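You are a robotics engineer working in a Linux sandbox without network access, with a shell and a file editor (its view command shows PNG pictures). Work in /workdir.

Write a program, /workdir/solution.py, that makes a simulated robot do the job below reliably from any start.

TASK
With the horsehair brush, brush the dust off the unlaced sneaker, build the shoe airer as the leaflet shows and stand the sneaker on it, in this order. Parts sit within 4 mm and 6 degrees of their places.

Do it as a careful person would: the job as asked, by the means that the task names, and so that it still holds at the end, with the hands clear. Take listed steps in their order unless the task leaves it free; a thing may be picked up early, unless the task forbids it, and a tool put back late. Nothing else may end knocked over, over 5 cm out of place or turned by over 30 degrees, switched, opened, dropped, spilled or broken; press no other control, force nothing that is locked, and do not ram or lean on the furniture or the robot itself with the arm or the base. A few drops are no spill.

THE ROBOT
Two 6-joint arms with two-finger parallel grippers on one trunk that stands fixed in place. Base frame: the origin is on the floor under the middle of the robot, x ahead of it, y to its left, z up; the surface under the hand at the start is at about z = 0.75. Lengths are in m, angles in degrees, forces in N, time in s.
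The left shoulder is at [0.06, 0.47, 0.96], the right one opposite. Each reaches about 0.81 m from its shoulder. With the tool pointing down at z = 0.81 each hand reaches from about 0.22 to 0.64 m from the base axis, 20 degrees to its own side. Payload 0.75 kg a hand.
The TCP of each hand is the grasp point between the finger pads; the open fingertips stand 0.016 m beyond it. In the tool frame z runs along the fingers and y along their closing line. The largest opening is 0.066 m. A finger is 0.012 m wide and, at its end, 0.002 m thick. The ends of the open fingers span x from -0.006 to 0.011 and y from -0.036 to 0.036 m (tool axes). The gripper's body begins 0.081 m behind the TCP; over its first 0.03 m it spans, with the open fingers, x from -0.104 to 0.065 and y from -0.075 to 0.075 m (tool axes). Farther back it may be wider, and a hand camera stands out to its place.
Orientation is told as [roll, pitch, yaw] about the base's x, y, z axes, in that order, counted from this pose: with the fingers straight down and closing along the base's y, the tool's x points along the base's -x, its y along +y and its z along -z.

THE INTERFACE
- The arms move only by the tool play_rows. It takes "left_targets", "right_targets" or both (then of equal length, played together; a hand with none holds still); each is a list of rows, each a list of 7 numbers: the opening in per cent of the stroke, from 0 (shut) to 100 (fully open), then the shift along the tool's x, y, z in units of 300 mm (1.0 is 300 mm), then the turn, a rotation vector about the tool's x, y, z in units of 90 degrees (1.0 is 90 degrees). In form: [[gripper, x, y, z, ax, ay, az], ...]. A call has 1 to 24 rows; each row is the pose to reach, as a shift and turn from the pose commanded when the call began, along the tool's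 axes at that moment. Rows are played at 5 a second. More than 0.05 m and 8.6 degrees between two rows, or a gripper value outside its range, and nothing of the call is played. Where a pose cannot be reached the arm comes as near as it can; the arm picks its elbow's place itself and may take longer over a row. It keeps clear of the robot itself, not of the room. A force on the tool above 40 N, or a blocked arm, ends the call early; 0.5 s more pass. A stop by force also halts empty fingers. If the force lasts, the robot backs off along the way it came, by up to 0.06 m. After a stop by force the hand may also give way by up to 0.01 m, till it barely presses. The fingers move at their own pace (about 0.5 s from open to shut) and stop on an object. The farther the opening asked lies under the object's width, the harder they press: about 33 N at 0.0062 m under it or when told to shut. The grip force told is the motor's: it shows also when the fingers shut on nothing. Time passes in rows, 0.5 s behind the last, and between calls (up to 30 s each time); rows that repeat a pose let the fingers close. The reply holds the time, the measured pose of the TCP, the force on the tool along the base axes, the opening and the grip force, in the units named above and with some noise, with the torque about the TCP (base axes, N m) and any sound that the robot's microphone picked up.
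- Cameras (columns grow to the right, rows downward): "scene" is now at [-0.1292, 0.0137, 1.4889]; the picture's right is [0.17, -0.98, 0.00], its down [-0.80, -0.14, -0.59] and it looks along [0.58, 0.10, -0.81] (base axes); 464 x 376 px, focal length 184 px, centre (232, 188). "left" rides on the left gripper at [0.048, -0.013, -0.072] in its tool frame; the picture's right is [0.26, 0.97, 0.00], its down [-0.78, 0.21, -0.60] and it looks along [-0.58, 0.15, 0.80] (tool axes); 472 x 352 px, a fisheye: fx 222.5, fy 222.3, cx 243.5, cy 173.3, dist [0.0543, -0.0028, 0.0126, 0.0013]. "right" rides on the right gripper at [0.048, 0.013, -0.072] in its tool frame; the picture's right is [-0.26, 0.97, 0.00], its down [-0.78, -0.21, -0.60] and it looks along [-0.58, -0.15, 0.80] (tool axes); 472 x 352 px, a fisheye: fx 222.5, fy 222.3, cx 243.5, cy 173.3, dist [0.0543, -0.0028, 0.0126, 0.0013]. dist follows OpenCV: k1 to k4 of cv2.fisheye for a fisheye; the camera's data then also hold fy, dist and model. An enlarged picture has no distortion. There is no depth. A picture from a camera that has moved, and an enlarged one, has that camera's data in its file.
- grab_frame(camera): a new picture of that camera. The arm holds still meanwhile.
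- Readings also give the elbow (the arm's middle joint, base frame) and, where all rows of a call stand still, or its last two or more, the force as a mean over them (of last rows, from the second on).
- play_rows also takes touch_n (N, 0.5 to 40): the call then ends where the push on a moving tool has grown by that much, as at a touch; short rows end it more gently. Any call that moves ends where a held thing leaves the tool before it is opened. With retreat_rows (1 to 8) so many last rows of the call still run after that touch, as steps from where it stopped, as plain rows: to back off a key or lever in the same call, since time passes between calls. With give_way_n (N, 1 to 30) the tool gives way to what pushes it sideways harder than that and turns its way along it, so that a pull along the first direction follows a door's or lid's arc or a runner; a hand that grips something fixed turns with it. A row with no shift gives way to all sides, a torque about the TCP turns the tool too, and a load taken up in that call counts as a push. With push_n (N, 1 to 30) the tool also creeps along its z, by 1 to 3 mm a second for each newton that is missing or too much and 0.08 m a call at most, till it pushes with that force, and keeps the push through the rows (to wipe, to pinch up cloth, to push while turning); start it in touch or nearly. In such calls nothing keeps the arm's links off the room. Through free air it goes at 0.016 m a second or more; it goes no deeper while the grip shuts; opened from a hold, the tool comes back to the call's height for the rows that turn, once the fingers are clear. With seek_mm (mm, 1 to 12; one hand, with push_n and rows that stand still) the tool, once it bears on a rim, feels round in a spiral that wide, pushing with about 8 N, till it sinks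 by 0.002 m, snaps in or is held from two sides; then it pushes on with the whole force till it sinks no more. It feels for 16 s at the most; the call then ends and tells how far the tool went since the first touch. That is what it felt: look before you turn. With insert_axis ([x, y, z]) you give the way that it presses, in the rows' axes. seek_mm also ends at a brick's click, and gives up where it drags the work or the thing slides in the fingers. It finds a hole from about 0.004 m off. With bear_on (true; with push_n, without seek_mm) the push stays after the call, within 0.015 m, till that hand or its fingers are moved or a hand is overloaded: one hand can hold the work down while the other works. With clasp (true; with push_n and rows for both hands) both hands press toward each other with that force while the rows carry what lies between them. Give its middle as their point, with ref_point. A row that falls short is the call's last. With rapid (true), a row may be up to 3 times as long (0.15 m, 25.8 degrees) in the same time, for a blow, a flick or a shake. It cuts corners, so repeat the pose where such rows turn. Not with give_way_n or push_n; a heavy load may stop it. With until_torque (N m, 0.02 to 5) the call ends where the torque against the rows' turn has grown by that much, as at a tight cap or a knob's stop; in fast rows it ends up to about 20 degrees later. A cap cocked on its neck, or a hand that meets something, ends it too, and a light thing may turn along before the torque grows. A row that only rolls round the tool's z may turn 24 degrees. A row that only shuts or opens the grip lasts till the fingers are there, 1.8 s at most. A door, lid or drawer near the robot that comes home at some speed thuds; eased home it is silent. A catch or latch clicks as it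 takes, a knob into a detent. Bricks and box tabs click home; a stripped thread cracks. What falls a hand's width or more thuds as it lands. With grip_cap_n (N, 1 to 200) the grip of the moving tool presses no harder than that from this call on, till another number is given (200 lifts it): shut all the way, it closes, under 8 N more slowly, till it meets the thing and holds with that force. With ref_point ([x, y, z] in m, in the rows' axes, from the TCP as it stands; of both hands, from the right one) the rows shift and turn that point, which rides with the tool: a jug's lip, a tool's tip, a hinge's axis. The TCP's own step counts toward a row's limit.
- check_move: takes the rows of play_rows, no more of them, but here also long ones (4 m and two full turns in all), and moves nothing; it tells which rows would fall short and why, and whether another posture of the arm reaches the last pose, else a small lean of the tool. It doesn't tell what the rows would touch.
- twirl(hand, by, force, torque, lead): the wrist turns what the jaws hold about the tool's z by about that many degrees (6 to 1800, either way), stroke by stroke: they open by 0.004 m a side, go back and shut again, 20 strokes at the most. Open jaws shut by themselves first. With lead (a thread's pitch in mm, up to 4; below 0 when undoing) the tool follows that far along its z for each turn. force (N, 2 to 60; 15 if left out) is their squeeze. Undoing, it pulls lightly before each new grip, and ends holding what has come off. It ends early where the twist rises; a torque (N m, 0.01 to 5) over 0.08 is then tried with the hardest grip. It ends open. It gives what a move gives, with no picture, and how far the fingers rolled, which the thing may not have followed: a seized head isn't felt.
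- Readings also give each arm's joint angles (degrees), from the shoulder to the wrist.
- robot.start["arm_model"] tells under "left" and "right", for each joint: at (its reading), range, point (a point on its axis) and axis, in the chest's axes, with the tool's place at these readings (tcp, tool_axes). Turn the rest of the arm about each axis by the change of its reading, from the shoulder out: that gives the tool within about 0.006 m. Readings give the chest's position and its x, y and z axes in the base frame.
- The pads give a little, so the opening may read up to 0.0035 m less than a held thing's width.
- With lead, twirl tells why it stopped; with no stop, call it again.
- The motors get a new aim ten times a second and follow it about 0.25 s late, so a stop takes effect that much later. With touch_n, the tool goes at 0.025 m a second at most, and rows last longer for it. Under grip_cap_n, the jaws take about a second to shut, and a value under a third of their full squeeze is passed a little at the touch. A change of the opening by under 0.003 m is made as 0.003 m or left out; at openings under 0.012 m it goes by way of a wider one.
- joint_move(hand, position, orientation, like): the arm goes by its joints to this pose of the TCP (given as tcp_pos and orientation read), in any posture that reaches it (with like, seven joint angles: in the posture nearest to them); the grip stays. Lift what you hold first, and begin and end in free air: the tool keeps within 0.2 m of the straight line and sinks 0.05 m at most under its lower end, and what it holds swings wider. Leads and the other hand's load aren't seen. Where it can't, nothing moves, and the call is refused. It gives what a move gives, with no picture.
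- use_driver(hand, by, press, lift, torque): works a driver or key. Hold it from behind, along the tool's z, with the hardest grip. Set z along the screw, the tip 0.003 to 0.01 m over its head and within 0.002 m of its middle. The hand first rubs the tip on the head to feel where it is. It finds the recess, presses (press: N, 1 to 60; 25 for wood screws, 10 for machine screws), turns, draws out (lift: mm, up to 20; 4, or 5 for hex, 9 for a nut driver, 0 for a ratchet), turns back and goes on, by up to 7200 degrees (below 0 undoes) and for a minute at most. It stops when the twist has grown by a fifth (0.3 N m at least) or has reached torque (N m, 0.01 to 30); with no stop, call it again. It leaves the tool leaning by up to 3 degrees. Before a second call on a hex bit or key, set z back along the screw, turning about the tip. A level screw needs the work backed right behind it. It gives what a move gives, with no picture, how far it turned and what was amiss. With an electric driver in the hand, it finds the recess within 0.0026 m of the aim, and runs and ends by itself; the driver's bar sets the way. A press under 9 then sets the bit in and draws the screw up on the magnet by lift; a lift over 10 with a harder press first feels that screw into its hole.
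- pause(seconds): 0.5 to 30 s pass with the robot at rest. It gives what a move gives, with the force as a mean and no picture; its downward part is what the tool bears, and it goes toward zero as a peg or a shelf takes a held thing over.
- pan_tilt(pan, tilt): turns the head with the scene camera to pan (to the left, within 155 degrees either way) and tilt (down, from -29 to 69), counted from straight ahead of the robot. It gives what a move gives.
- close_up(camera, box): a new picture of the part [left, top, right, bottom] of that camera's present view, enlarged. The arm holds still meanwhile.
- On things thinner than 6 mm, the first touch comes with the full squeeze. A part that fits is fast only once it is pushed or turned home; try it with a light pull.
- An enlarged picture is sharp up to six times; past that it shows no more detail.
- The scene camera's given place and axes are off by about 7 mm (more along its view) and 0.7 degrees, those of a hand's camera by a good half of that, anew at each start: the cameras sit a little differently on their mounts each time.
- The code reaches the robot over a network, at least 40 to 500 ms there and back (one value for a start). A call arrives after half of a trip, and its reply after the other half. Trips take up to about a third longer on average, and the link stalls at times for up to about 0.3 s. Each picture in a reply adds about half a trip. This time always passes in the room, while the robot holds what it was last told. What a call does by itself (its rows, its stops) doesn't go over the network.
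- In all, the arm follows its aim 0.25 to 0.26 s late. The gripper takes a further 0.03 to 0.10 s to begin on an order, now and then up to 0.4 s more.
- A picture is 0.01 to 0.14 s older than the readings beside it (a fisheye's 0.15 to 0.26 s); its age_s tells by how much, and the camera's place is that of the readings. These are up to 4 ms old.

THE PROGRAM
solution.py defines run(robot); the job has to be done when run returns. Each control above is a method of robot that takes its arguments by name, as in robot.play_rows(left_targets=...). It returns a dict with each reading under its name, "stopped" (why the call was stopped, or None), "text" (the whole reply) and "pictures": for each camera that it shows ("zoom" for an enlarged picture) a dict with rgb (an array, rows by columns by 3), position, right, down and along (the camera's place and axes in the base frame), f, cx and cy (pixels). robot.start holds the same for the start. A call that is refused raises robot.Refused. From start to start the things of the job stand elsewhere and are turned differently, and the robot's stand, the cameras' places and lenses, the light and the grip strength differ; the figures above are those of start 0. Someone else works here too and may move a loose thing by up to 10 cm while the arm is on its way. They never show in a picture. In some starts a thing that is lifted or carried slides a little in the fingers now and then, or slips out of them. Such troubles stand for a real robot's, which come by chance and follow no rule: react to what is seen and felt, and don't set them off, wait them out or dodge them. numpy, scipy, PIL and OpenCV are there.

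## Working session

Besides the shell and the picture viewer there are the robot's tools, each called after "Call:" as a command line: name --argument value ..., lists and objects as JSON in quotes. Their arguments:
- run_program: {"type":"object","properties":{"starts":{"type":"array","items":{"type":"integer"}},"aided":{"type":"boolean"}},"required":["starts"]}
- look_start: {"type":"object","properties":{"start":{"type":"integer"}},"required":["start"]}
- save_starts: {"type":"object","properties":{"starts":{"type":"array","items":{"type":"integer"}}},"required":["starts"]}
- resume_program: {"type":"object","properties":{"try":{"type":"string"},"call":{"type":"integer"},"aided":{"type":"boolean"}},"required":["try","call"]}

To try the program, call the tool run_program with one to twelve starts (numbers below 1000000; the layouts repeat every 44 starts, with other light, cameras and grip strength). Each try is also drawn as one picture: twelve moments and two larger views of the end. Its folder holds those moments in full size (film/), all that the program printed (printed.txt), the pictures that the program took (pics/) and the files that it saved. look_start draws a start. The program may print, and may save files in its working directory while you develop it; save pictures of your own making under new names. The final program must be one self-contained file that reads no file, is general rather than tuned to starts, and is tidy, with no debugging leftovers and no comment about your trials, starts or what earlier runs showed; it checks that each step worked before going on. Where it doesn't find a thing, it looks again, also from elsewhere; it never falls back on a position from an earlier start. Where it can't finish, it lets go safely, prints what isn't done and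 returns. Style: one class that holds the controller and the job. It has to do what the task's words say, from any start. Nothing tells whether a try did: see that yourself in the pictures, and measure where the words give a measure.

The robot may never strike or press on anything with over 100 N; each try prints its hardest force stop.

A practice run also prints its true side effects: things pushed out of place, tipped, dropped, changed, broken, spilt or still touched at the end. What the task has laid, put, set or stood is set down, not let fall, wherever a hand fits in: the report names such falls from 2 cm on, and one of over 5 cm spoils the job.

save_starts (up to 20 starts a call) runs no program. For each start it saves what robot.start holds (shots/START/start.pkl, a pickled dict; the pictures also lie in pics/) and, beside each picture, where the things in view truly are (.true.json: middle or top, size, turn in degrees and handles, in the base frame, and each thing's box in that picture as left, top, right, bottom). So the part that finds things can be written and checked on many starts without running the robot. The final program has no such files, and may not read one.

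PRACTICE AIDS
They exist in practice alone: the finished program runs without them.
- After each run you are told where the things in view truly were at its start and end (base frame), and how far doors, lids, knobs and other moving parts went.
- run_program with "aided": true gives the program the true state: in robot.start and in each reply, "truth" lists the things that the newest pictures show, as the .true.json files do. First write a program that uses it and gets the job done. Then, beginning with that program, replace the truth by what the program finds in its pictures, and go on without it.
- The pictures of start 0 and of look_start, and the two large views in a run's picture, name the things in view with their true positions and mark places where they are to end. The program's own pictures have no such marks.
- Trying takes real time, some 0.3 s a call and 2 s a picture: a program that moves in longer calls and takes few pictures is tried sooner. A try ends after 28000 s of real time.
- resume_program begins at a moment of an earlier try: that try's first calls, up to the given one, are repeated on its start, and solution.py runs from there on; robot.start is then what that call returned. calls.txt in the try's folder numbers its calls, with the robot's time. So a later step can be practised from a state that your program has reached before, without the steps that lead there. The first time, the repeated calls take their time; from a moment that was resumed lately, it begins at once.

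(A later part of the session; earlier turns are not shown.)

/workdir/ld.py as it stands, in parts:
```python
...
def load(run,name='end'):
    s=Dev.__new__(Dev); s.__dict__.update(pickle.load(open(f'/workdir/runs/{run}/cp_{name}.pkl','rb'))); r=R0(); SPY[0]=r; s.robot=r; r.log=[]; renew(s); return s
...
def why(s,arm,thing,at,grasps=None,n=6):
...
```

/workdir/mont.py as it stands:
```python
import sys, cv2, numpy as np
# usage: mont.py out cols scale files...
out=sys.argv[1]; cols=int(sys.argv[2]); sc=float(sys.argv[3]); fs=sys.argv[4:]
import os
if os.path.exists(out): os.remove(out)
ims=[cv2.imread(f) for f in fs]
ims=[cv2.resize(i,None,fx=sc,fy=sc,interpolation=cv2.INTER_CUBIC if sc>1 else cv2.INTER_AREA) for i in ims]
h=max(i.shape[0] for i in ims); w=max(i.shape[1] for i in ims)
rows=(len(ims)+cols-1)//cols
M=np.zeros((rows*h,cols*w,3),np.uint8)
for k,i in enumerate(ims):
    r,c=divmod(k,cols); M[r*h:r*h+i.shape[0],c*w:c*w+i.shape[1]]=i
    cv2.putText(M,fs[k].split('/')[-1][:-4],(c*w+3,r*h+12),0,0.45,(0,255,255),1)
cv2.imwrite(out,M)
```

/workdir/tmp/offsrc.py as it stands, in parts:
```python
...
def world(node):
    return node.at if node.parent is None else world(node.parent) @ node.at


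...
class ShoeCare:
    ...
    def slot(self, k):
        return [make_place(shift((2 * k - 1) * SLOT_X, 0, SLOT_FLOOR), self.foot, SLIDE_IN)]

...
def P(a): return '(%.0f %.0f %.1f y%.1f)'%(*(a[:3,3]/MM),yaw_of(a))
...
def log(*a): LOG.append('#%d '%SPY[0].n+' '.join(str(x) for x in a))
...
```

View /workdir/runs/031_start21/film.png

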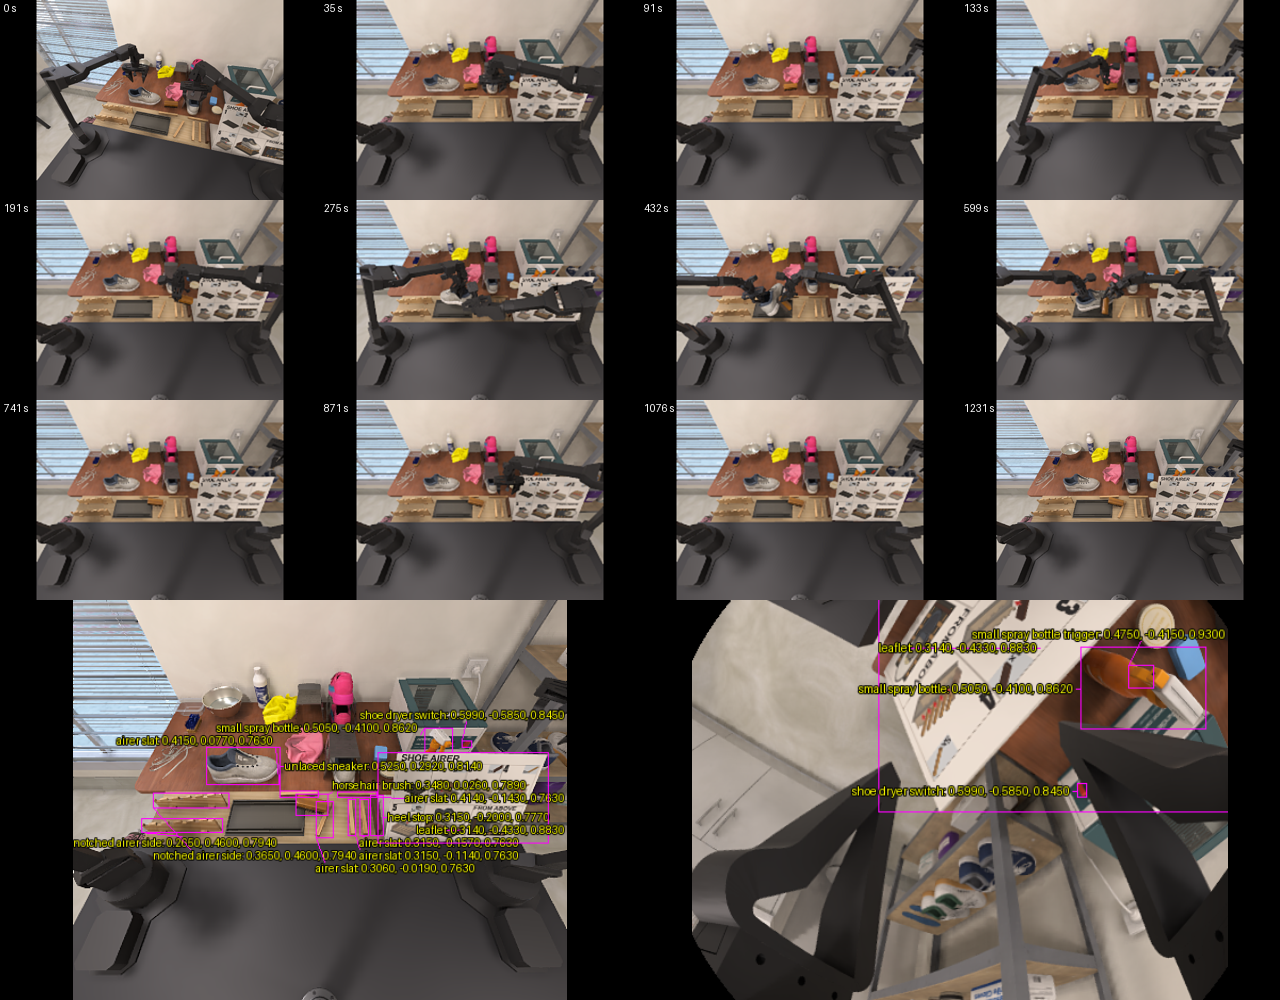

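```bash
cd /workdir; sed -n '/^#362 PICK/,/^#428 TROUBLE/p' runs/031_start21/dev.txt | grep -v " m \(slat\|side\|foot\|heel\|sneaker\) OK" | cut -c1-200; ls runs/031_start21/m03[6-9]* runs/031_start21/m04[0-4]* | xargs -n1 basename | tr '\n' ' '; grep CLEAN runs/031_start21/dev.txt | cut -c1-150
```

```text
#362 PICK brush right cost 3.7 grasp [44.  0. 36.  0.  6.  0.] lean 8 t=712
#366  m brush OK 64/66 s0.96 (316 124 760.0 y-90.5)  tool[-0.6 -2.4  0.1 -0.1  0.2 -0. ] brush[ 0.2 -0.1  0.  -0.   0.  -0.4] 0.2s
#369  m brush OK 61/63 s0.96 (316 123 760.0 y-90.7)  tool[-0.1 -0.1  0.3  0.  -0.   0. ] brush[ 0.1 -0.2 -0.   0.   0.  -0.2] 0.2s
#372  picked w=40.0
#373 STOP stopped in row 10 (right hand): the held thing left the tool; the commanded pose is now the measured one
#373 TROUBLE RuntimeError('the right hand was stopped') play<drive<travel<rest_brush<brush_sneaker t=736
#373 CHECKPOINT t2
#373 RECOVER
#383  m heel stop OK 94/107 s0.87 (313 -200 756.0 y0.1)   heel stop[-0. -0.  0.  0.  0. -0.] 0.1s
#384 FIND brush
#385 FOUND (349 30 756.0 y-98.7)
#385 PICK brush right cost 4.2 grasp [41.  0. 36.  0. -3.  0.] lean -8 t=741
#389  m brush BAD 41/77 s0.50 (349 30 756.0 y-98.7)  tool[0. 0. 0. 0. 0. 0.] brush[0. 0. 0. 0. 0. 0.] 0.1s
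#389  m brush BAD 53/104 s0.49 (349 30 756.0 y-98.7)  tool[0. 0. 0. 0. 0. 0.] brush[0. 0. 0. 0. 0. 0.] 0.1s
#389 TROUBLE RuntimeError('the brush is not where it was') watch<pick<pick<carry<bring<brush_sneaker t=754
#389 CHECKPOINT t3
#389 RECOVER
#400  m heel stop OK 92/107 s0.85 (313 -200 756.0 y0.1)   heel stop[ 0. -0.  0.  0.  0. -0.] 0.1s
#402  m brush OK 131/153 s0.86 (349 30 756.0 y-98.7)   brush[ 0.1  0.   0.   0.   0.  -0.1] 0.1s
#403  m brush OK 129/153 s0.83 (349 30 756.0 y-98.7)   brush[ 0. -0.  0.  0.  0.  0.] 0.1s
#403 PICK brush right cost 5.3 grasp [ 38.   0.  37.   0. -12.   0.] lean -8 t=762
#407  m brush BAD 31/57 s0.51 (349 30 756.0 y-98.7)  tool[0. 0. 0. 0. 0. 0.] brush[0. 0. 0. 0. 0. 0.] 0.1s
#407  m brush BAD 31/58 s0.50 (349 30 756.0 y-98.7)  tool[0. 0. 0. 0. 0. 0.] brush[0. 0. 0. 0. 0. 0.] 0.1s
#407 TROUBLE RuntimeError('the brush is not where it was') watch<pick<pick<carry<bring<brush_sneaker t=775
#407 CHECKPOINT t4
#407 RECOVER
#418  m heel stop OK 91/107 s0.84 (313 -200 756.0 y0.1)   heel stop[-0. -0.  0.  0.  0. -0.] 0.1s
#420  m brush OK 136/153 s0.88 (349 30 756.0 y-98.7)   brush[ 0. -0.  0.  0.  0. -0.] 0.1s
#421  m brush OK 127/153 s0.82 (349 30 756.0 y-98.6)   brush[0.1 0.  0.  0.  0.  0.1] 0.1s
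#421 PICK brush right cost 5.4 grasp [-40.   0.  37.   9.  -0. 180.] lean 8 t=784
#425  m brush BAD 18/57 s0.20 (349 30 756.0 y-98.6)  tool[0. 0. 0. 0. 0. 0.] brush[0. 0. 0. 0. 0. 0.] 0.2s
#425  m brush OK 39/55 s0.66 (344 38 756.2 y-95.2)  tool[-0.4  1.8  1.2  0.2 -0.1  0.1] brush[-4.6  8.6  0.2 -0.  -0.   3.4] 0.2s
#428  m brush BAD 28/59 s0.45 (344 38 756.2 y-95.2)  tool[0. 0. 0. 0. 0. 0.] brush[0. 0. 0. 0. 0. 0.] 0.2s
#428  m brush BAD 31/58 s0.50 (344 38 756.2 y-95.2)  tool[0. 0. 0. 0. 0. 0.] brush[0. 0. 0. 0. 0. 0.] 0.2s
#428 TROUBLE RuntimeError('the brush is not where it was') watch<pick<pick<carry<bring<brush_sneaker t=799
m0360_80.jpg m0361_81.jpg m0362_82.jpg m0366_83.jpg m0369_84.jpg m0375_85.jpg m0376_86.jpg m0377_87.jpg m0378_88.jpg m0379_89.jpg m0380_90.jpg m0381_91.jpg m0382_92.jpg m0383_93.jpg m0384_94.jpg m0389_95.jpg m0389_96.jpg m0392_97.jpg m0393_98.jpg m0394_99.jpg m0395_100.jpg m0396_101.jpg m0397_102.jpg m0398_103.jpg m0399_104.jpg m0400_105.jpg m0401_106.jpg m0402_107.jpg m0403_108.jpg m0407_109.jpg m0407_110.jpg m0410_111.jpg m0411_112.jpg m0412_113.jpg m0413_114.jpg m0414_115.jpg m0415_116.jpg m0416_117.jpg m0417_118.jpg m0418_119.jpg m0419_120.jpg m0420_121.jpg m0421_122.jpg m0425_123.jpg m0425_124.jpg m0428_125.jpg m0428_126.jpg m0431_127.jpg m0432_128.jpg m0433_129.jpg m0434_130.jpg m0435_131.jpg m0436_132.jpg m0437_133.jpg m0438_134.jpg m0439_135.jpg m0440_136.jpg m0441_137.jpg m0441_138.jpg #128 CLEAN 0 gain 0.039 [39.] [64] holds [ 2. -0. -0. -3.  0. -2.] [ 2.  0.  1.  4. -2.  0.] t=248
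#142 CLEAN 1 gain 0.049 [49.] [64] holds [ 1.  0.  0. -3.  0. -2.] [ 3. -0.  2.  2. -7.  0.] t=282
#156 CLEAN 2 gain 0.038 [38.] [64] holds [ 1.  1. -0. -2.  0. -1.] [ 4. -0.  2.  2. -8.  0.] t=315
#170 CLEAN 3 gain 0.037 [37.] [64] holds [ 0.  1.  0. -3.  1. -1.] [ 4. -0.  2.  2. -8.  0.] t=347
#184 CLEAN 4 gain 0.032 [32.] [64] holds [ 0.  1. -0. -3.  1. -2.] [ 4. -0.  2.  1. -8.  0.] t=378
#198 CLEAN 5 gain 0.030 [30.] [38] holds [ 0.  1. -1. -3.  1. -2.] [  5.  -0.   2.   1. -10.   0.] t=409
#215 CLEAN 6 gain 0.046 [46.] [33] holds [ 1.  1. -0. -3.  1. -1.] [  5.  -0.   2.   1. -10.   0.] t=444
#232 CLEAN 7 gain 0.052 [52.] [45] holds [ 1.  1. -0. -3.  2. -2.] [  6.  -0.   2.   1. -15.   0.] t=478
#248 CLEAN 8 gain 0.055 [55.] [44] holds [ 1.  1. -1. -4.  1. -1.] [  7.  -0.   3.   1. -18.   1.] t=512
#263 CLEAN 9 gain 0.028 [28.] [59] holds [ 0.  1. -0. -2.  1. -1.] [  8.  -0.   4.   1. -21.   1.] t=545
#277 CLEAN 10 gain 0.048 [48.] [64] holds [-0.  1.  1. -4.  2. -1.] [  8.  -0.   3.   0. -22.   1.] t=572
#292 CLEAN 11 gain 0.044 [44.] [58] holds [-0.  0.  0. -5.  3. -0.] [  9.  -0.   4.   0. -24.   0.] t=606
#306 CLEAN 12 gain 0.028 [28.] [64] holds [ 1.  0. -2. -5.  3. -1.] [  9.  -0.   4.   0. -25.   0.] t=634
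#320 CLEAN 13 gain 0.029 [29.] [64] holds [ 2.  0. -1. -4.  3.  0.] [  9.  -0.   4.   0. -27.   1.] t=663
```

```bash
cd /workdir; python3 mont.py tmp/a.png 3 0.65 runs/031_start21/m0369_84.jpg runs/031_start21/m0402_107.jpg runs/031_start21/m0389_95.jpg runs/031_start21/m0407_109.jpg runs/031_start21/m0425_124.jpg runs/031_start21/m0428_125.jpg; cat > tmp/b8.py <<'E'
from ld import *
L=pickle.load(open('runs/031_start21/log.pkl','rb'))
for n in range(369,376):
    nm,kw,r=L[n]
    print(n,nm,[len(v) for v in kw.values() if isinstance(v,list)],{k:r[k] for k in r if k in('clock','right_tcp_pos','right_gripper_width','right_finger_force','right_force','stopped')},[l for l in r['text'].split('\n') if 'sound' in l or 'thud' in l])
E
./py tmp/b8.py
```

```text
369 grab_frame [] {'stopped': None} []
370 play_rows [8] {'stopped': None, 'clock': 729.7, 'right_tcp_pos': [0.3136, 0.0867, 0.7989], 'right_force': [0.3, 2.4, 2.2], 'right_gripper_width': 0.058, 'right_finger_force': 0.1} []
371 play_rows [2] {'stopped': None, 'clock': 731.5, 'right_tcp_pos': [0.3136, 0.0863, 0.7981], 'right_force': [-4.1, -9.0, 1.4], 'right_gripper_width': 0.04, 'right_finger_force': 33.0} []
372 play_rows [5] {'stopped': None, 'clock': 733.1, 'right_tcp_pos': [0.3142, 0.0848, 0.8227], 'right_force': [1.7, 4.6, -4.5], 'right_gripper_width': 0.04, 'right_finger_force': 32.9} []
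373 play_rows [24] {'stopped': 'stopped in row 10 (right hand): the held thing left the tool; the commanded pose is now the measured one', 'clock': 736.1, 'right_tcp_pos': [0.309, 0.0496, 0.8927], 'right_force': [-0.6, 0.8, 0.0], 'right_gripper_width': 0.0, 'right_finger_force': 17.6} []
374 play_rows [22] {'stopped': None, 'clock': 741.3, 'right_tcp_pos': [0.3331, -0.5441, 1.1222], 'right_force': [-4.1, 0.8, -4.9], 'right_gripper_width': 0.0, 'right_finger_force': 17.6} []
375 close_up [4] {'stopped': None} []
```

View /workdir/tmp/a.png

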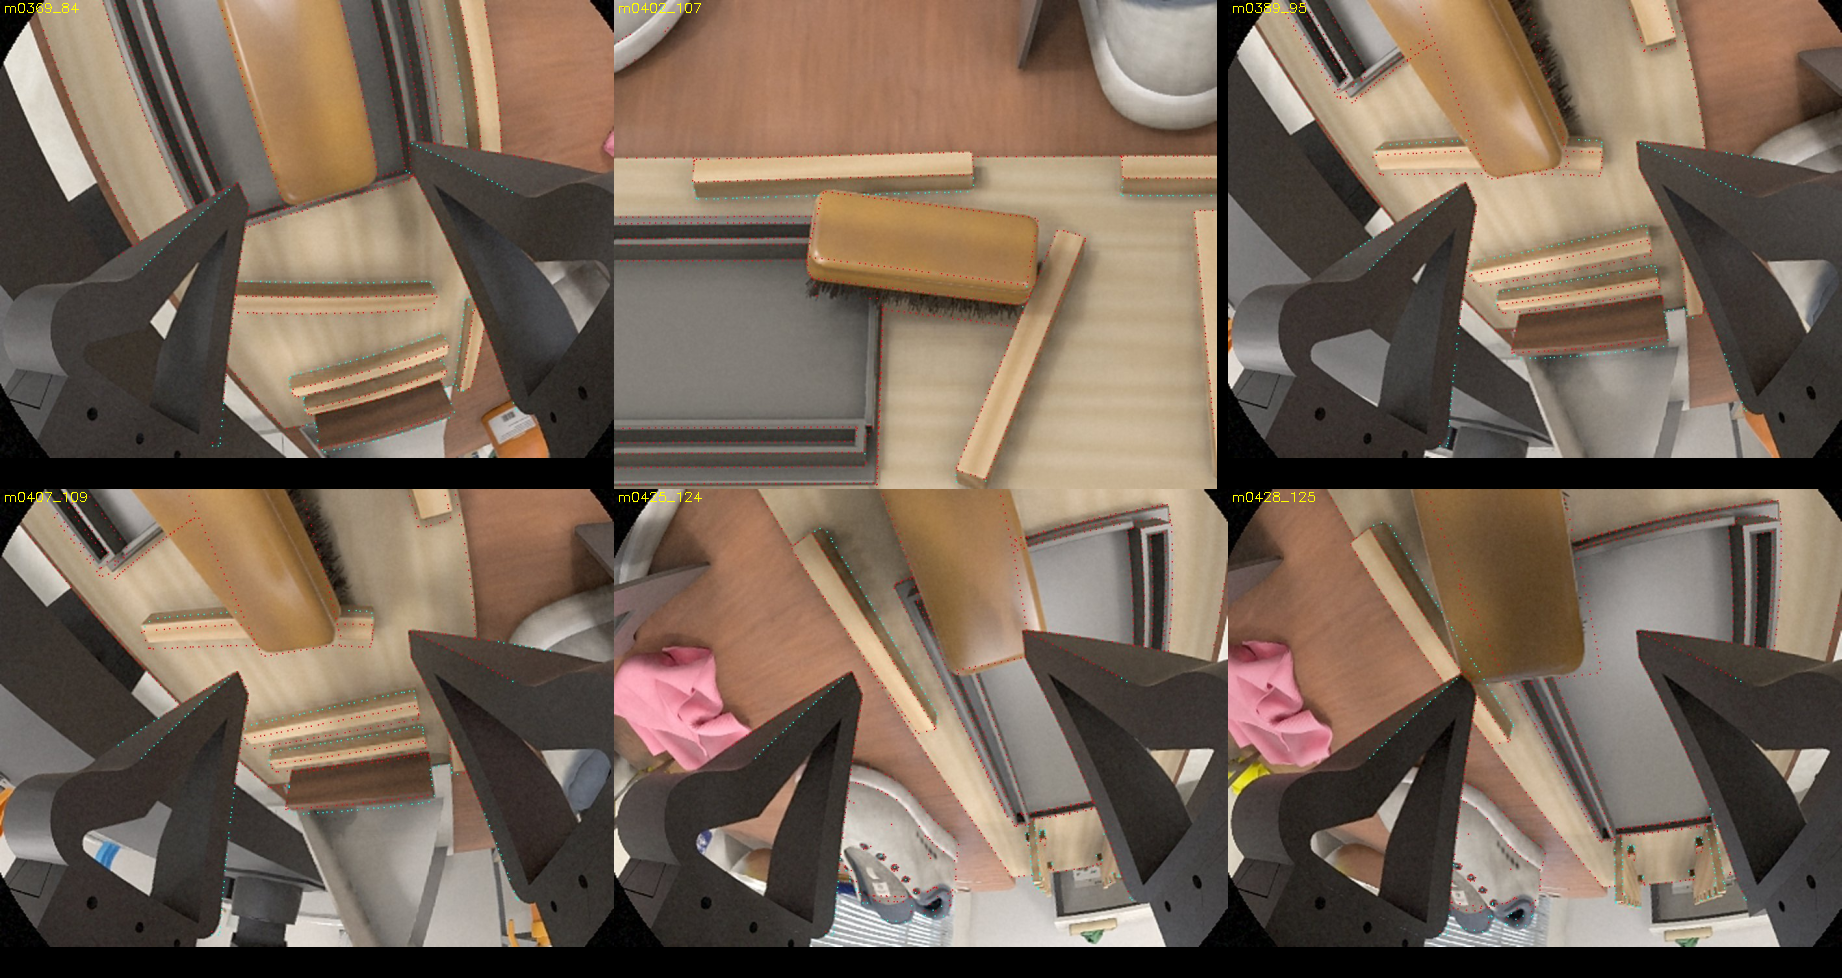

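```bash
cd /workdir; ls -l --time-style=full-iso runs/031_start22/m0021* runs/031_start22/m099* runs/031_start20/m0021* runs/031_start20/m074* | cut -c30-120 | head; cat > tmp/b9.py <<'E'
from ld import *
s=load('031_start20'); L=s.arms[0]
print(P(world(s.board)),[P(world(x)) for x in s.sides])
for at in (world(s.sides[0]),world(s.slot(0)[0])@s.slot(0)[0].entry[-1]):
    why(s,L,s.sides[0],at,n=4); why(s,s.arms[1],s.sides[0],at,n=2)
E
./py tmp/b9.py; sed -n '/^#96[0-9] /,/^#980 /p' runs/031_start22/dev.txt | cut -c1-180; sed -n '/^#81[0-5] /p;/^#82[4-6] /p' runs/031_start23/dev.txt | cut -c1-180
```

```text
15 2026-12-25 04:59:12.634998695 +0000 runs/031_start20/m0021_0.jpg
67 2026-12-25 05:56:19.313132995 +0000 runs/031_start20/m0740_249.jpg
46 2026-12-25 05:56:20.474958122 +0000 runs/031_start20/m0741_250.jpg
02 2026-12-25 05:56:21.771880346 +0000 runs/031_start20/m0742_251.jpg
21 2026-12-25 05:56:22.549307857 +0000 runs/031_start20/m0743_252.jpg
54 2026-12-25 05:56:23.374474706 +0000 runs/031_start20/m0744_253.jpg
49 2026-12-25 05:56:24.370282634 +0000 runs/031_start20/m0745_254.jpg
31 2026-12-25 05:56:25.346824145 +0000 runs/031_start20/m0746_255.jpg
14 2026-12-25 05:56:26.119300325 +0000 runs/031_start20/m0747_256.jpg
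28 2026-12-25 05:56:27.126738669 +0000 runs/031_start20/m0748_257.jpg
(255 36 756.0 y0.1) ['(205 311 756.0 y0.1)', '(313 36 760.0 y0.1)']
left (-7.5, [-0.0, -4.0, 52.0, 0.0, 0.0, -90.0], ("['FINGERS']", "['PLATFORM']"))
left (-7.5, [-0.0, -19.0, 52.0, 0.0, 0.0, -90.0], ("['FINGERS']", "['PLATFORM']"))
left (-7.6, [0.0, 4.0, 52.0, 0.0, 0.0, 90.0], ("['FINGERS']", "['PLATFORM']"))
left (-7.6, [-0.0, -11.0, 52.0, 0.0, 0.0, 90.0], ("['FINGERS']", "['PLATFORM']"))
right (np.float64(-368.3508801527188), [-0.0, -28.0, 50.0, 24.0, 24.0, -88.0], 'reach 668')
right (np.float64(-375.6785746281349), [-0.0, -20.0, 54.0, 24.0, -24.0, 88.0], 'reach 676')
left (-12.2, [0.0, 4.0, 52.0, 0.0, 0.0, 90.0], ("['FINGERS']", "['PLATFORM']"))
left (-12.2, [-0.0, -4.0, 52.0, 0.0, 0.0, -90.0], ("['FINGERS']", "['PLATFORM']"))
left (-12.2, [-0.0, -11.0, 52.0, 0.0, 0.0, 90.0], ("['FINGERS']", "['PLATFORM']"))
left (-12.2, [-0.0, -19.0, 52.0, 0.0, 0.0, -90.0], ("['FINGERS']", "['PLATFORM']"))
right (-12.2, [0.0, 4.0, 52.0, 0.0, 0.0, 90.0], ("['FINGERS']", "['PLATFORM']"))
right (-12.2, [-0.0, -4.0, 52.0, 0.0, 0.0, -90.0], ("['FINGERS']", "['PLATFORM']"))
#961  m slat OK 133/151 413/444 s0.92 (312 -24 844.4 y-0.3)  tool[-0.  -0.2 -0.  -0.1  0.  -0. ] [ 0.1  0.1 -0.  -0.   0.  -0.1] foot[ 0.1 -0.   0.   0.   0.   0. ] 0.3s
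#961   off place [-0.5 -0.  19.7 -0.1  0.2 -0.1] F [2 2 1]
#965  m slat OK 129/143 396/439 s0.94 (314 -24 825.6 y-0.1)  tool[ 0.5 -0.3  0.  -0.2 -0.1  0. ] [ 0.7  0.1  0.3 -0.   0.3  0.1] foot[ 0. -0.  0.  0.  0. -0.] 0.4s
#965   off place [ 1.8 -0.1  0.9  0.  -0.2  0.1] F [0 0 6]
#969  m slat OK 73/73 s1.00 (315 -24 824.6 y-0.1)   slat[ 2.2 -0.1  0.   0.   0.   0.1] 0.2s
#969 RELEASED slat off [ 2.2 -0.1  0.   0.   0.   0.1] misplaced [2.2 0.2 0. ]  t=2088
#970  m slat OK 76/76 s1.00 (314 108 806.4 y-0.0)   slat[0.1 0.3 0.  0.  0.  0. ] 0.3s
#971  m slat OK 77/77 s1.00 (313 64 812.5 y0.1)   slat[0.1 0.  0.  0.  0.  0.1] 0.3s
#972  m slat OK 73/73 s1.00 (315 -24 824.6 y-0.1)   slat[-0. -0.  0.  0.  0. -0.] 0.3s
#973  m slat OK 78/83 s0.94 (311 152 800.4 y0.3)   slat[-0.1  0.1  0.   0.   0.   0. ] 0.3s
#974  m slat OK 72/72 s1.00 (313 20 818.6 y-0.3)   slat[0.1 0.  0.  0.  0.  0. ] 0.3s
#975  m heel stop OK 113/117 s0.86 (311 196 794.3 y0.0)   heel stop[-0.5  0.1  0.   0.   0.   0. ] 0.2s
#975 CHECKPOINT stand_sneaker
#976  m sneaker BAD 36/358 s0.09 (501 305 750.0 y-91.9)   sneaker[0. 0. 0. 0. 0. 0.] 0.1s
#976  m sneaker BAD 35/337 s0.05 (501 305 750.0 y-91.9)   sneaker[0. 0. 0. 0. 0. 0.] 0.2s
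#976 FIND sneaker
#977 FOUND (516 243 750.0 y-90.8)
#977 PICK sneaker left cost 8.6 grasp [-78.  36.  78.   8.   1.   8.] lean 0 t=2088
#980  m sneaker OK 187/341 s0.43 (516 244 750.0 y-91.0)  tool[-0.2 -0.8 -0.6  0.1 -0.1  0.1] sneaker[-0.   0.9  0.   0.1 -0.1 -0.2] 0.2s
#811  m slat OK 75/75 s1.00 (316 -42 812.5 y-0.8)   slat[1.7 0.4 0.  0.  0.  0.2] 0.3s
#811 RELEASED slat off [1.7 0.4 0.  0.  0.  0.2] misplaced [1.7 0.7 0. ]  t=1690
#812  m slat OK 71/72 s0.93 (311 -320 756.0 y-0.7)   slat[ 0.  0.  0.  0.  0. -0.] 0.1s
#812 PICK slat right cost 1.8 grasp [ 4.  0. 21.  0.  0.  0.] lean 0 t=1690
#815  m slat BAD 0/86 s0.03 (311 -320 756.0 y-0.7)  tool[0. 0. 0. 0. 0. 0.] slat[0. 0. 0. 0. 0. 0.] 0.1s
#815  m slat BAD 17/88 s0.16 (311 -320 756.0 y-0.7)  tool[0. 0. 0. 0. 0. 0.] slat[0. 0. 0. 0. 0. 0.] 0.1s
#815 TROUBLE RuntimeError('the slat is not where it was') watch<pick<pick<carry<bring<install<build_airer t=1696
#815 CHECKPOINT t1
#815 RECOVER
#824  m slat BAD 0/72 s0.03 (311 -320 756.0 y-0.7)   slat[0. 0. 0. 0. 0. 0.] 0.0s
#824  m slat BAD 30/72 s0.26 (311 -320 756.0 y-0.7)   slat[0. 0. 0. 0. 0. 0.] 0.1s
#824 FIND slat
#825 FOUND (334 -263 756.0 y6.3)
#826  m heel stop OK 78/80 s0.97 (317 90 794.3 y-0.7)   heel stop[0.4 0.1 0.  0.  0.  0. ] 0.2s
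```

View /workdir/runs/031_start20/film.png

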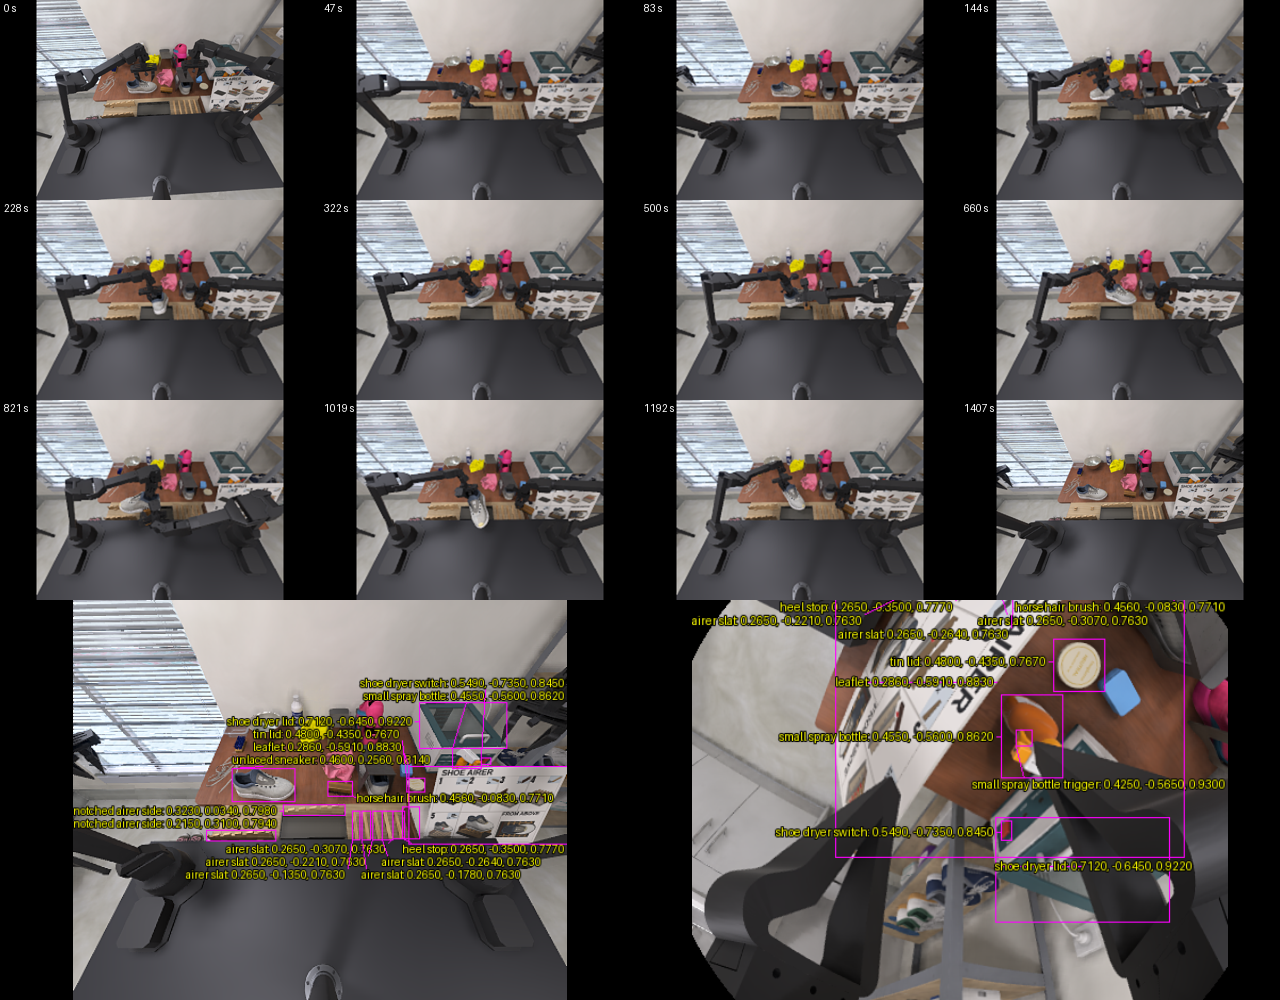

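```bash
cd /workdir; ls; ls runs | tail -20; wc -l src/*
```

```text
__pycache__
dev.py
dims.py
ev
last
ld.py
mk.sh
mock.py
mocks.sh
mont.py
off.py
old
pho.py
pics
py
replay.py
runs
shots
sn.py
solution.py
src
start0
tmp
unwrap.py
wrap.py
x1.py
x2.py
x3.py
027_start138
027_start142
027_start147
028_start133
028_start179
028_start187
028_start193
029_start223
029_start229
029_start231
029_start237
030_start100
030_start107
030_start61
030_start97
031_start20
031_start21
031_start22
031_start23
rp91
  130 src/a_head.py
   92 src/b_shapes.py
   92 src/c_parts.py
  242 src/d_fit.py
  208 src/e_arm.py
  158 src/f_kinds.py
  147 src/g_control.py
  178 src/h_see.py
  227 src/i_handle.py
  122 src/j_brush.py
  127 src/k_job.py
    4 src/z_run.py
 1727 total
```

```bash
cd /workdir; cat src/a_head* src/b_shapes* src/c_parts*
```

```text
"""Brush the dust off the unlaced sneaker, build the shoe airer, stand the sneaker on it.

The arms' readings are some millimetres and degrees off, so every grasp and every placing is
measured: shape models of the things are fitted to the edges in the scene camera's and the hand
cameras' pictures. The joints have friction, so the hands are brought to a pose by a servo on the
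joint readings. Lengths are in metres, poses are 4 x 4 matrices.
"""
import bisect
import contextlib
import itertools
import math
import operator
from types import SimpleNamespace as Record

import cv2
import numpy as np
from scipy import ndimage

MM = 0.001
DEG = math.pi / 180
COST = operator.attrgetter('cost')


# ---------------------------------------------------------------- poses and frames

def turn(vector):
    """Rotation matrix of a rotation vector."""
    return cv2.Rodrigues(np.asarray(vector, float))[0]


def turn_of(matrix):
    """Rotation vector of a rotation matrix or a pose."""
    axis = (matrix[[2, 0, 1], [1, 2, 0]] - matrix[[1, 2, 0], [2, 0, 1]]) / 2
    sine, cosine = math.hypot(*axis), (matrix[:3, :3].trace() - 1) / 2
    if sine < 1e-3 and cosine < 0:
        return cv2.Rodrigues(matrix[:3, :3])[0].ravel()
    return axis * math.atan2(sine, cosine) / max(sine, 1e-12)


def pose(place=(0, 0, 0), axes=None):
    result = np.eye(4)
    result[:3, 3] = place
    if axes is not None:
        result[:3, :3] = axes
    return result


def shift(x=0.0, y=0.0, z=0.0):
    return pose((x, y, z))


def spin(x=0.0, y=0.0, z=0.0):
    """A turn about x, then y, then z, in degrees."""
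    return pose(axes=turn((0, 0, z * DEG)) @ turn((0, y * DEG, 0)) @ turn((x * DEG, 0, 0)))


def inverse(a):
    return pose(-a[:3, :3].T @ a[:3, 3], a[:3, :3].T)


def apply(a, points):
    return np.asarray(points, float) @ a[:3, :3].T + a[:3, 3]


def gap(a, b):
    """Shift and turn, along the common axes, that lead from pose a to pose b."""
    return np.r_[b[:3, 3] - a[:3, 3], turn_of(b[:3, :3] @ a[:3, :3].T)]


def moved(a, step):
    return pose(a[:3, 3] + step[:3], turn(step[3:]) @ a[:3, :3])


def nearest_axes(rows):
    """The rotation matrix nearest to three axes."""
    left, _, right = np.linalg.svd(np.array(rows, float).T)
    return left @ right


def yaw_of(a):
    return math.atan2(a[1, 0], a[0, 0]) / DEG


def norm(vectors):
    return np.linalg.norm(vectors, axis=-1)


def unit(vectors):
    return vectors / (norm(vectors)[..., None] + 1e-12)


def angle_about(axis, a, b):
    """The turn about an axis that takes one direction toward another."""
    return math.atan2(np.linalg.det([axis, a, b]), a @ b - (axis @ a) * (axis @ b))


def frame(at=None, parent=None, shape=None, shades=False, **more):
    """A node in the tree of frames: a thing, a tool or a camera. It equals only itself.
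    shades tells that what hangs on it may lie in deep shadow."""
    return Record(key=object(), at=np.eye(4) if at is None else at, parent=parent, shape=shape,
                  shades=shades, **more)


def make_thing(name, *shapes, **more):
    """A loose thing: a frame with its first shape, on which its other shapes hang."""
    thing = frame(None, None, shapes[0], name=name, home=None, **more)
    thing.corners = np.vstack([shape.corners for shape in shapes])
    thing.parts = [thing] + [frame(None, thing, shape) for shape in shapes[1:]]
    return thing


def world(node):
    return node.at if node.parent is None else world(node.parent) @ node.at


def hangs_on(node, other):
    return node is not None and (node is other or hangs_on(node.parent, other))


def attach(node, parent):
    """Hang a frame on another parent and leave it where it is."""
    at = world(node)
    node.parent, node.at = parent, at if parent is None else inverse(world(parent)) @ at


def spread(shifts, turns):
    """Doubt about a pose along its own axes, from millimetres and degrees."""
    return np.diag(np.r_[np.broadcast_to(shifts, 3) * MM, np.broadcast_to(turns, 3) * DEG])


# ---------------------------------------------------------------- shapes

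BEECH, PINE, SLATE, WALNUT = (220, 176, 118), (180, 152, 108), (75, 71, 62), (88, 60, 40)


def block(x, y, z):
    """The 8 corners of a box, from its ranges in millimetres."""
    return np.array(list(itertools.product(x, y, z)), float) * MM


def wedge(low, high):
    """The 8 corners of a block between two level rectangles, each (x range, y range, z) in mm."""
    return np.array([(end[0][i], end[1][j], end[2]) for i in (0, 1) for j in (0, 1)
                     for end in (low, high)], float) * MM


def loft(low, high):
    """Blocks between two rings, each a list of stations (x, right y, left y, z) in mm."""
    rings = np.array([low, high], float) * MM
    return [np.array([ring[k + i, [0, 1 + j, 3]] for i in (0, 1) for j in (0, 1) for ring in rings])
            for k in range(len(low) - 1)]


def reach_into(planes, points):
    """How far points lie outside the nearest block (negative: inside)."""
    return (np.einsum('mfk,nk->nmf', planes[..., :3], points) - planes[..., 3]).max(2).min(1)


def make_shape(blocks, colour=None, pitch=8 * MM, glossy=False, swell=0, rough=0):
    """A union of convex blocks: their faces, and points along its edges. swell is the share by
    which it may look larger or smaller along its axes, rough how far its true edges may stray."""
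    corners = np.array(blocks)
    cube = corners.reshape(-1, 2, 2, 2, 3)
    planes = []
    for axis, end in itertools.product((1, 2, 3), (0, 1)):
        face = cube.take(end, axis)
        normal = unit(np.cross(face[:, 1, 1] - face[:, 0, 0], face[:, 1, 0] - face[:, 0, 1]))
        middle = face.mean((1, 2))
        normal *= np.sign(((middle - corners.mean(1)) * normal).sum(1))[:, None]
        planes.append(np.c_[normal, (normal * middle).sum(1)])
    planes, points, tangents = np.stack(planes, 1), [], []
    for axis in (1, 2, 3):
        for a, b in zip(cube.take(0, axis).reshape(-1, 3), cube.take(1, axis).reshape(-1, 3)):
            count = round(norm(b - a) / pitch)
            points += [a + (b - a) * (k + 0.5) / count for k in range(count)]
            tangents += [unit(b - a)] * count
    points, tangents = np.array(points), np.array(tangents)
    across = unit(np.cross(tangents, (0.31, 0.52, 0.83)))
    filled = sum(reach_into(planes, points + 0.1 * MM * (
        math.cos(a) * across + math.sin(a) * np.cross(tangents, across))) < 0
        for a in np.arange(12) * math.pi / 6)
    keep = np.flatnonzero(filled % 6)
    keep = keep[np.sort(np.unique(np.round(points[keep] / MM, 1), axis=0, return_index=True)[1])]
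    corners = corners.reshape(-1, 3)
    return Record(planes=planes, points=points[keep], tangents=tangents[keep], pitch=pitch,
                  corners=corners, bounds=np.stack([corners.min(0), corners.max(0)]),
                  colour=colour, glossy=glossy, swell=swell, rough=rough)


def distance(a, b, enough):
    """How far two things are apart (negative: they overlap), but no more than is enough."""
    between = inverse(world(a)) @ world(b)
    for one, other, at in ((a, b, between), (b, a, inverse(between))):
        low, high = one.shape.bounds + np.array([[-1], [1]]) * max(enough, 0)
        corners = apply(at, other.shape.corners)
        if (corners.max(0) < low).any() or (corners.min(0) > high).any():
            break
        points = apply(at, other.shape.points)
        near = points[((points > low) & (points < high)).all(1)]
        if len(near):
            enough = min(enough, reach_into(one.shape.planes, near).min())
    return enough


def bounds_of(things):
    """The lowest and the highest corner of each thing's box along the base's axes."""
    corners = [apply(world(thing), thing.shape.corners) for thing in things]
    return np.array([points.min(0) for points in corners]), np.array([points.max(0) for points in corners])


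def overlap(a, b):
    """Whether the core of one thing lies in another."""
    core = 0.7 * a.shape.points + 0.3 * a.shape.corners.mean(0)
    return reach_into(b.shape.planes, apply(inverse(world(b)) @ world(a), core[::3])).min() < 0


def misplaced(thing, goal):
    """How far a thing's corners are from where they should be, along each of the goal's axes."""
    corners = thing.shape.corners
    return np.abs(apply(inverse(goal) @ world(thing), corners) - corners).max(0)


def foot_blocks():
    blocks = [block((-75, 75), (-135, 135), (0, 4))]
    for x, s in itertools.product((-58, 58), (-1, 1)):
        blocks += [block((x + s * 4.7, x + s * 8.5), (-130, 130), (4, 18)),
                   block((x - 4.7, x + 4.7), (s * 125.9, s * 130), (4, 18))]
    return blocks + [block((-49.5, 49.5), (s * 129.3, s * 132.7), (4, 12.4)) for s in (-1, 1)]


def side_blocks():
    """A side stands along y with its low end at +y: seven teeth with six notches between them."""
    cuts = [124.8] + [y + s * 8.25 for y, _ in NOTCHES for s in (1, -1)] + [-124.8]
    blocks = []
    for k, (high, low) in enumerate(zip(cuts, cuts[1:])):
        corners = block((-4, 4), (low, high), (0, NOTCHES[k // 2][1] if k % 2 else 1))
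        if k % 2 == 0:
            corners[1::2, 2] = 60.5 * MM - 0.138 * corners[1::2, 1]
        blocks.append(corners)
    return blocks


def sneaker_shapes():
    """Sole, upper, collar with tongue, eyelets and the dark inside; the toe points along x."""
    tread, welt, waist, top = SNEAKER_RINGS
    collar = loft([(-127, 0, 10, 92), (-120, 0, 23, 88), (-108, 18, 33, 80), (-87, 28, 39, 75),
                   (-55, 33, 40, 80), (-32, 36, 39, 93), (-18, 37, 40, 99)],
                  [(-127, 0, 11, 103), (-113, 0, 23, 105), (-106, 17, 32, 93), (-85, 25, 39, 81),
                   (-58, 30, 43, 88), (-37, 31, 44, 105), (-19, 33, 42, 109)])
    tongue = loft([(-26, -29, 33, 98), (-20, -30, 30, 105)], [(-42, -25, 25, 124), (-40, -23, 24, 123)])
    eyelets = [block((x - 3.2, x + 3.2), (s * y - 2.6, s * y + 2.6), (z - 2, z + 2.5)) for s in (1, -1)
               for x, y, z in ((51, 22, 67), (35, 29, 72), (18, 34, 78), (3, 38, 86), (-13, 41, 96))]
    inside = loft(*(top[1:6] * (1, 0.8, 0.8, 1) + (0, 0, 0, z) for z in (-3, 2)))
    return [make_shape(blocks, colour, 2.5 * MM, swell=0.01) for blocks, colour in (
        (loft(tread, welt), (230, 215, 192)),
        (loft(welt, waist) + loft(waist, top), (195, 184, 158)),
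        (collar + [b * (1, -1, 1) for b in collar] + tongue, (93, 97, 100)),
        (eyelets, (40, 40, 42)), (inside, (32, 35, 38)))]


# Level cuts through the sneaker from its tread to its collar, as stations from heel to toe.
SNEAKER_RINGS = np.array([
    [(-134, -10, 11, 6), (-127, -24, 25, 4), (-110, -36, 37, 1), (-86, -39, 40, 1),
     (-55, -40, 38, 1), (-20, -43, 38, 2), (15, -49, 47, 1), (50, -53, 54, 1),
     (80, -48, 52, 3), (107, -32, 41, 7), (122, -14, 28, 12), (131, -2, 13, 15)],
    [(-132, -8, 8, 30), (-125, -23, 23, 31), (-110, -34, 35, 31), (-86, -37, 38, 30),
     (-55, -37, 36, 30), (-20, -40, 36, 27), (15, -47, 44, 22), (50, -50, 51, 19),
     (80, -45, 49, 21), (106, -31, 42, 25), (122, -15, 28, 28), (130, 0, 13, 29)],
    [(-133, -9, 9, 60), (-126, -23, 22, 60), (-110, -35, 33, 60), (-86, -40, 37, 58),
     (-55, -44, 39, 54), (-20, -48, 42, 55), (15, -49, 46, 51), (50, -49, 49, 46),
     (80, -42, 47, 44), (105, -28, 36, 41), (118, -11, 24, 39), (126, 0, 14, 37)],
    [(-132, -7, 7, 87), (-124, -18, 18, 90), (-108, -28, 29, 82), (-86, -34, 34, 74),
     (-55, -39, 38, 80), (-20, -40, 39, 99), (15, -35, 33, 81), (50, -22, 21, 69),
     (78, -17, 19, 62), (101, -11, 16, 58), (114, -3, 12, 50), (123, 2, 8, 44)]])
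NOTCHES = [(110 - 44 * k, 34.3 + 6.07 * k) for k in range(6)]  # y and floor height on a side, mm
SLOT_X, SLOT_FLOOR = 58 * MM, 4 * MM
BOARD_THICKNESS = 6 * MM

FOOT = make_shape(foot_blocks(), SLATE, 3 * MM)
SIDE = make_shape(side_blocks(), BEECH, 2 * MM)
# The bars are 15 mm wide; in some lights their rounded edges show a little inside of that.
SLAT = make_shape([block((-71.8, 71.8), (-7.3, 7.3), (0, 14.85))], BEECH, 2 * MM, swell=(0, 0.04, 0))
HEEL_STOP = make_shape([block((-71.8, 71.8), (-7.3, 7.3), (0, 41.85))], WALNUT, 2 * MM,
                       glossy=True, swell=(0, 0.04, 0))
BOARD = make_shape([block((-117.5, 117.5), (-405, 405), (-6, 0))], PINE, 5 * MM)
CLEATS = make_shape([block((x + s * 5.2, x + s * 12.4), (y - 11.7, y + 11.7), (0, 12))
                     for x in (-50, 50) for y in (205, 345) for s in (-1, 1)], BEECH, 2 * MM)
BRUSH = [make_shape([block((-53.2, 53.2), (-19.5, 19.5), (23.5, 41.6))], (190, 123, 52), 3 * MM,
                    glossy=True, swell=0.01, rough=MM),
         make_shape([block((-51.5, 51.5), (-17.5, 17.5), (0, 23.5))], (48, 30, 18), 3 * MM,
                    swell=0.02, rough=MM)]
SNEAKER = sneaker_shapes()
# Room that the hands keep out of, seen from the board: the leaflet and the other shoe care things.
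KEEP_OUT = make_shape([wedge(((-100, 100), (-840, -413), -6), ((80, 100), (-840, -413), 262)),
                       block((155, 400), (-358, -202), (-6, 145)),
                       block((132, 160), (-330, -226), (-6, 105)),
                       block((135, 600), (-900, -530), (-6, 250)),
                       block((480, 700), (-530, 500), (-6, 250))], pitch=15 * MM)
PLATFORM = make_shape([block((-300, 178), (-600, 600), (770, 842))], pitch=20 * MM)
TABLE = make_shape([block((-200, 1200), (-1000, 1000), (700, 750))], (148, 99, 74), 0.2)

FINGERS = [make_shape([wedge(((-0.9, 9.4), (0.3 * s, 1.4 * s), 17.9), ((-18, 19), (4.8 * s, 23.9 * s), -32)),
                       wedge(((-18, 19), (4.8 * s, 23.9 * s), -32), ((-26.4, 22), (7.3 * s, 20 * s), -55))],
                      (45, 45, 45), 1.5 * MM) for s in (1, -1)]
KNUCKLES = [make_shape([wedge(((-8, 22), (5 * s, 24 * s), -33), ((-20, 30), (6 * s, 27 * s), -48)),
                        block((-20, 30), (6 * s, 27 * s), (-82, -48))]) for s in (1, -1)]
PALM = make_shape([block((-30, 30), (-75, 75), (-112, -74)),
                   block((-104, -30), (-25, 25), (-135, -83)),
                   block((-32, 32), (-32, 32), (-225, -112))])
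CAMERA_POD = make_shape([block((30, 65), (-24, 24), (-92, -66))])
FOREARM = make_shape([block((-20, 130), (-40, 40), (-35, 35)),
                      block((130, 330), (-25, 25), (-25, 25))], pitch=20 * MM)
```

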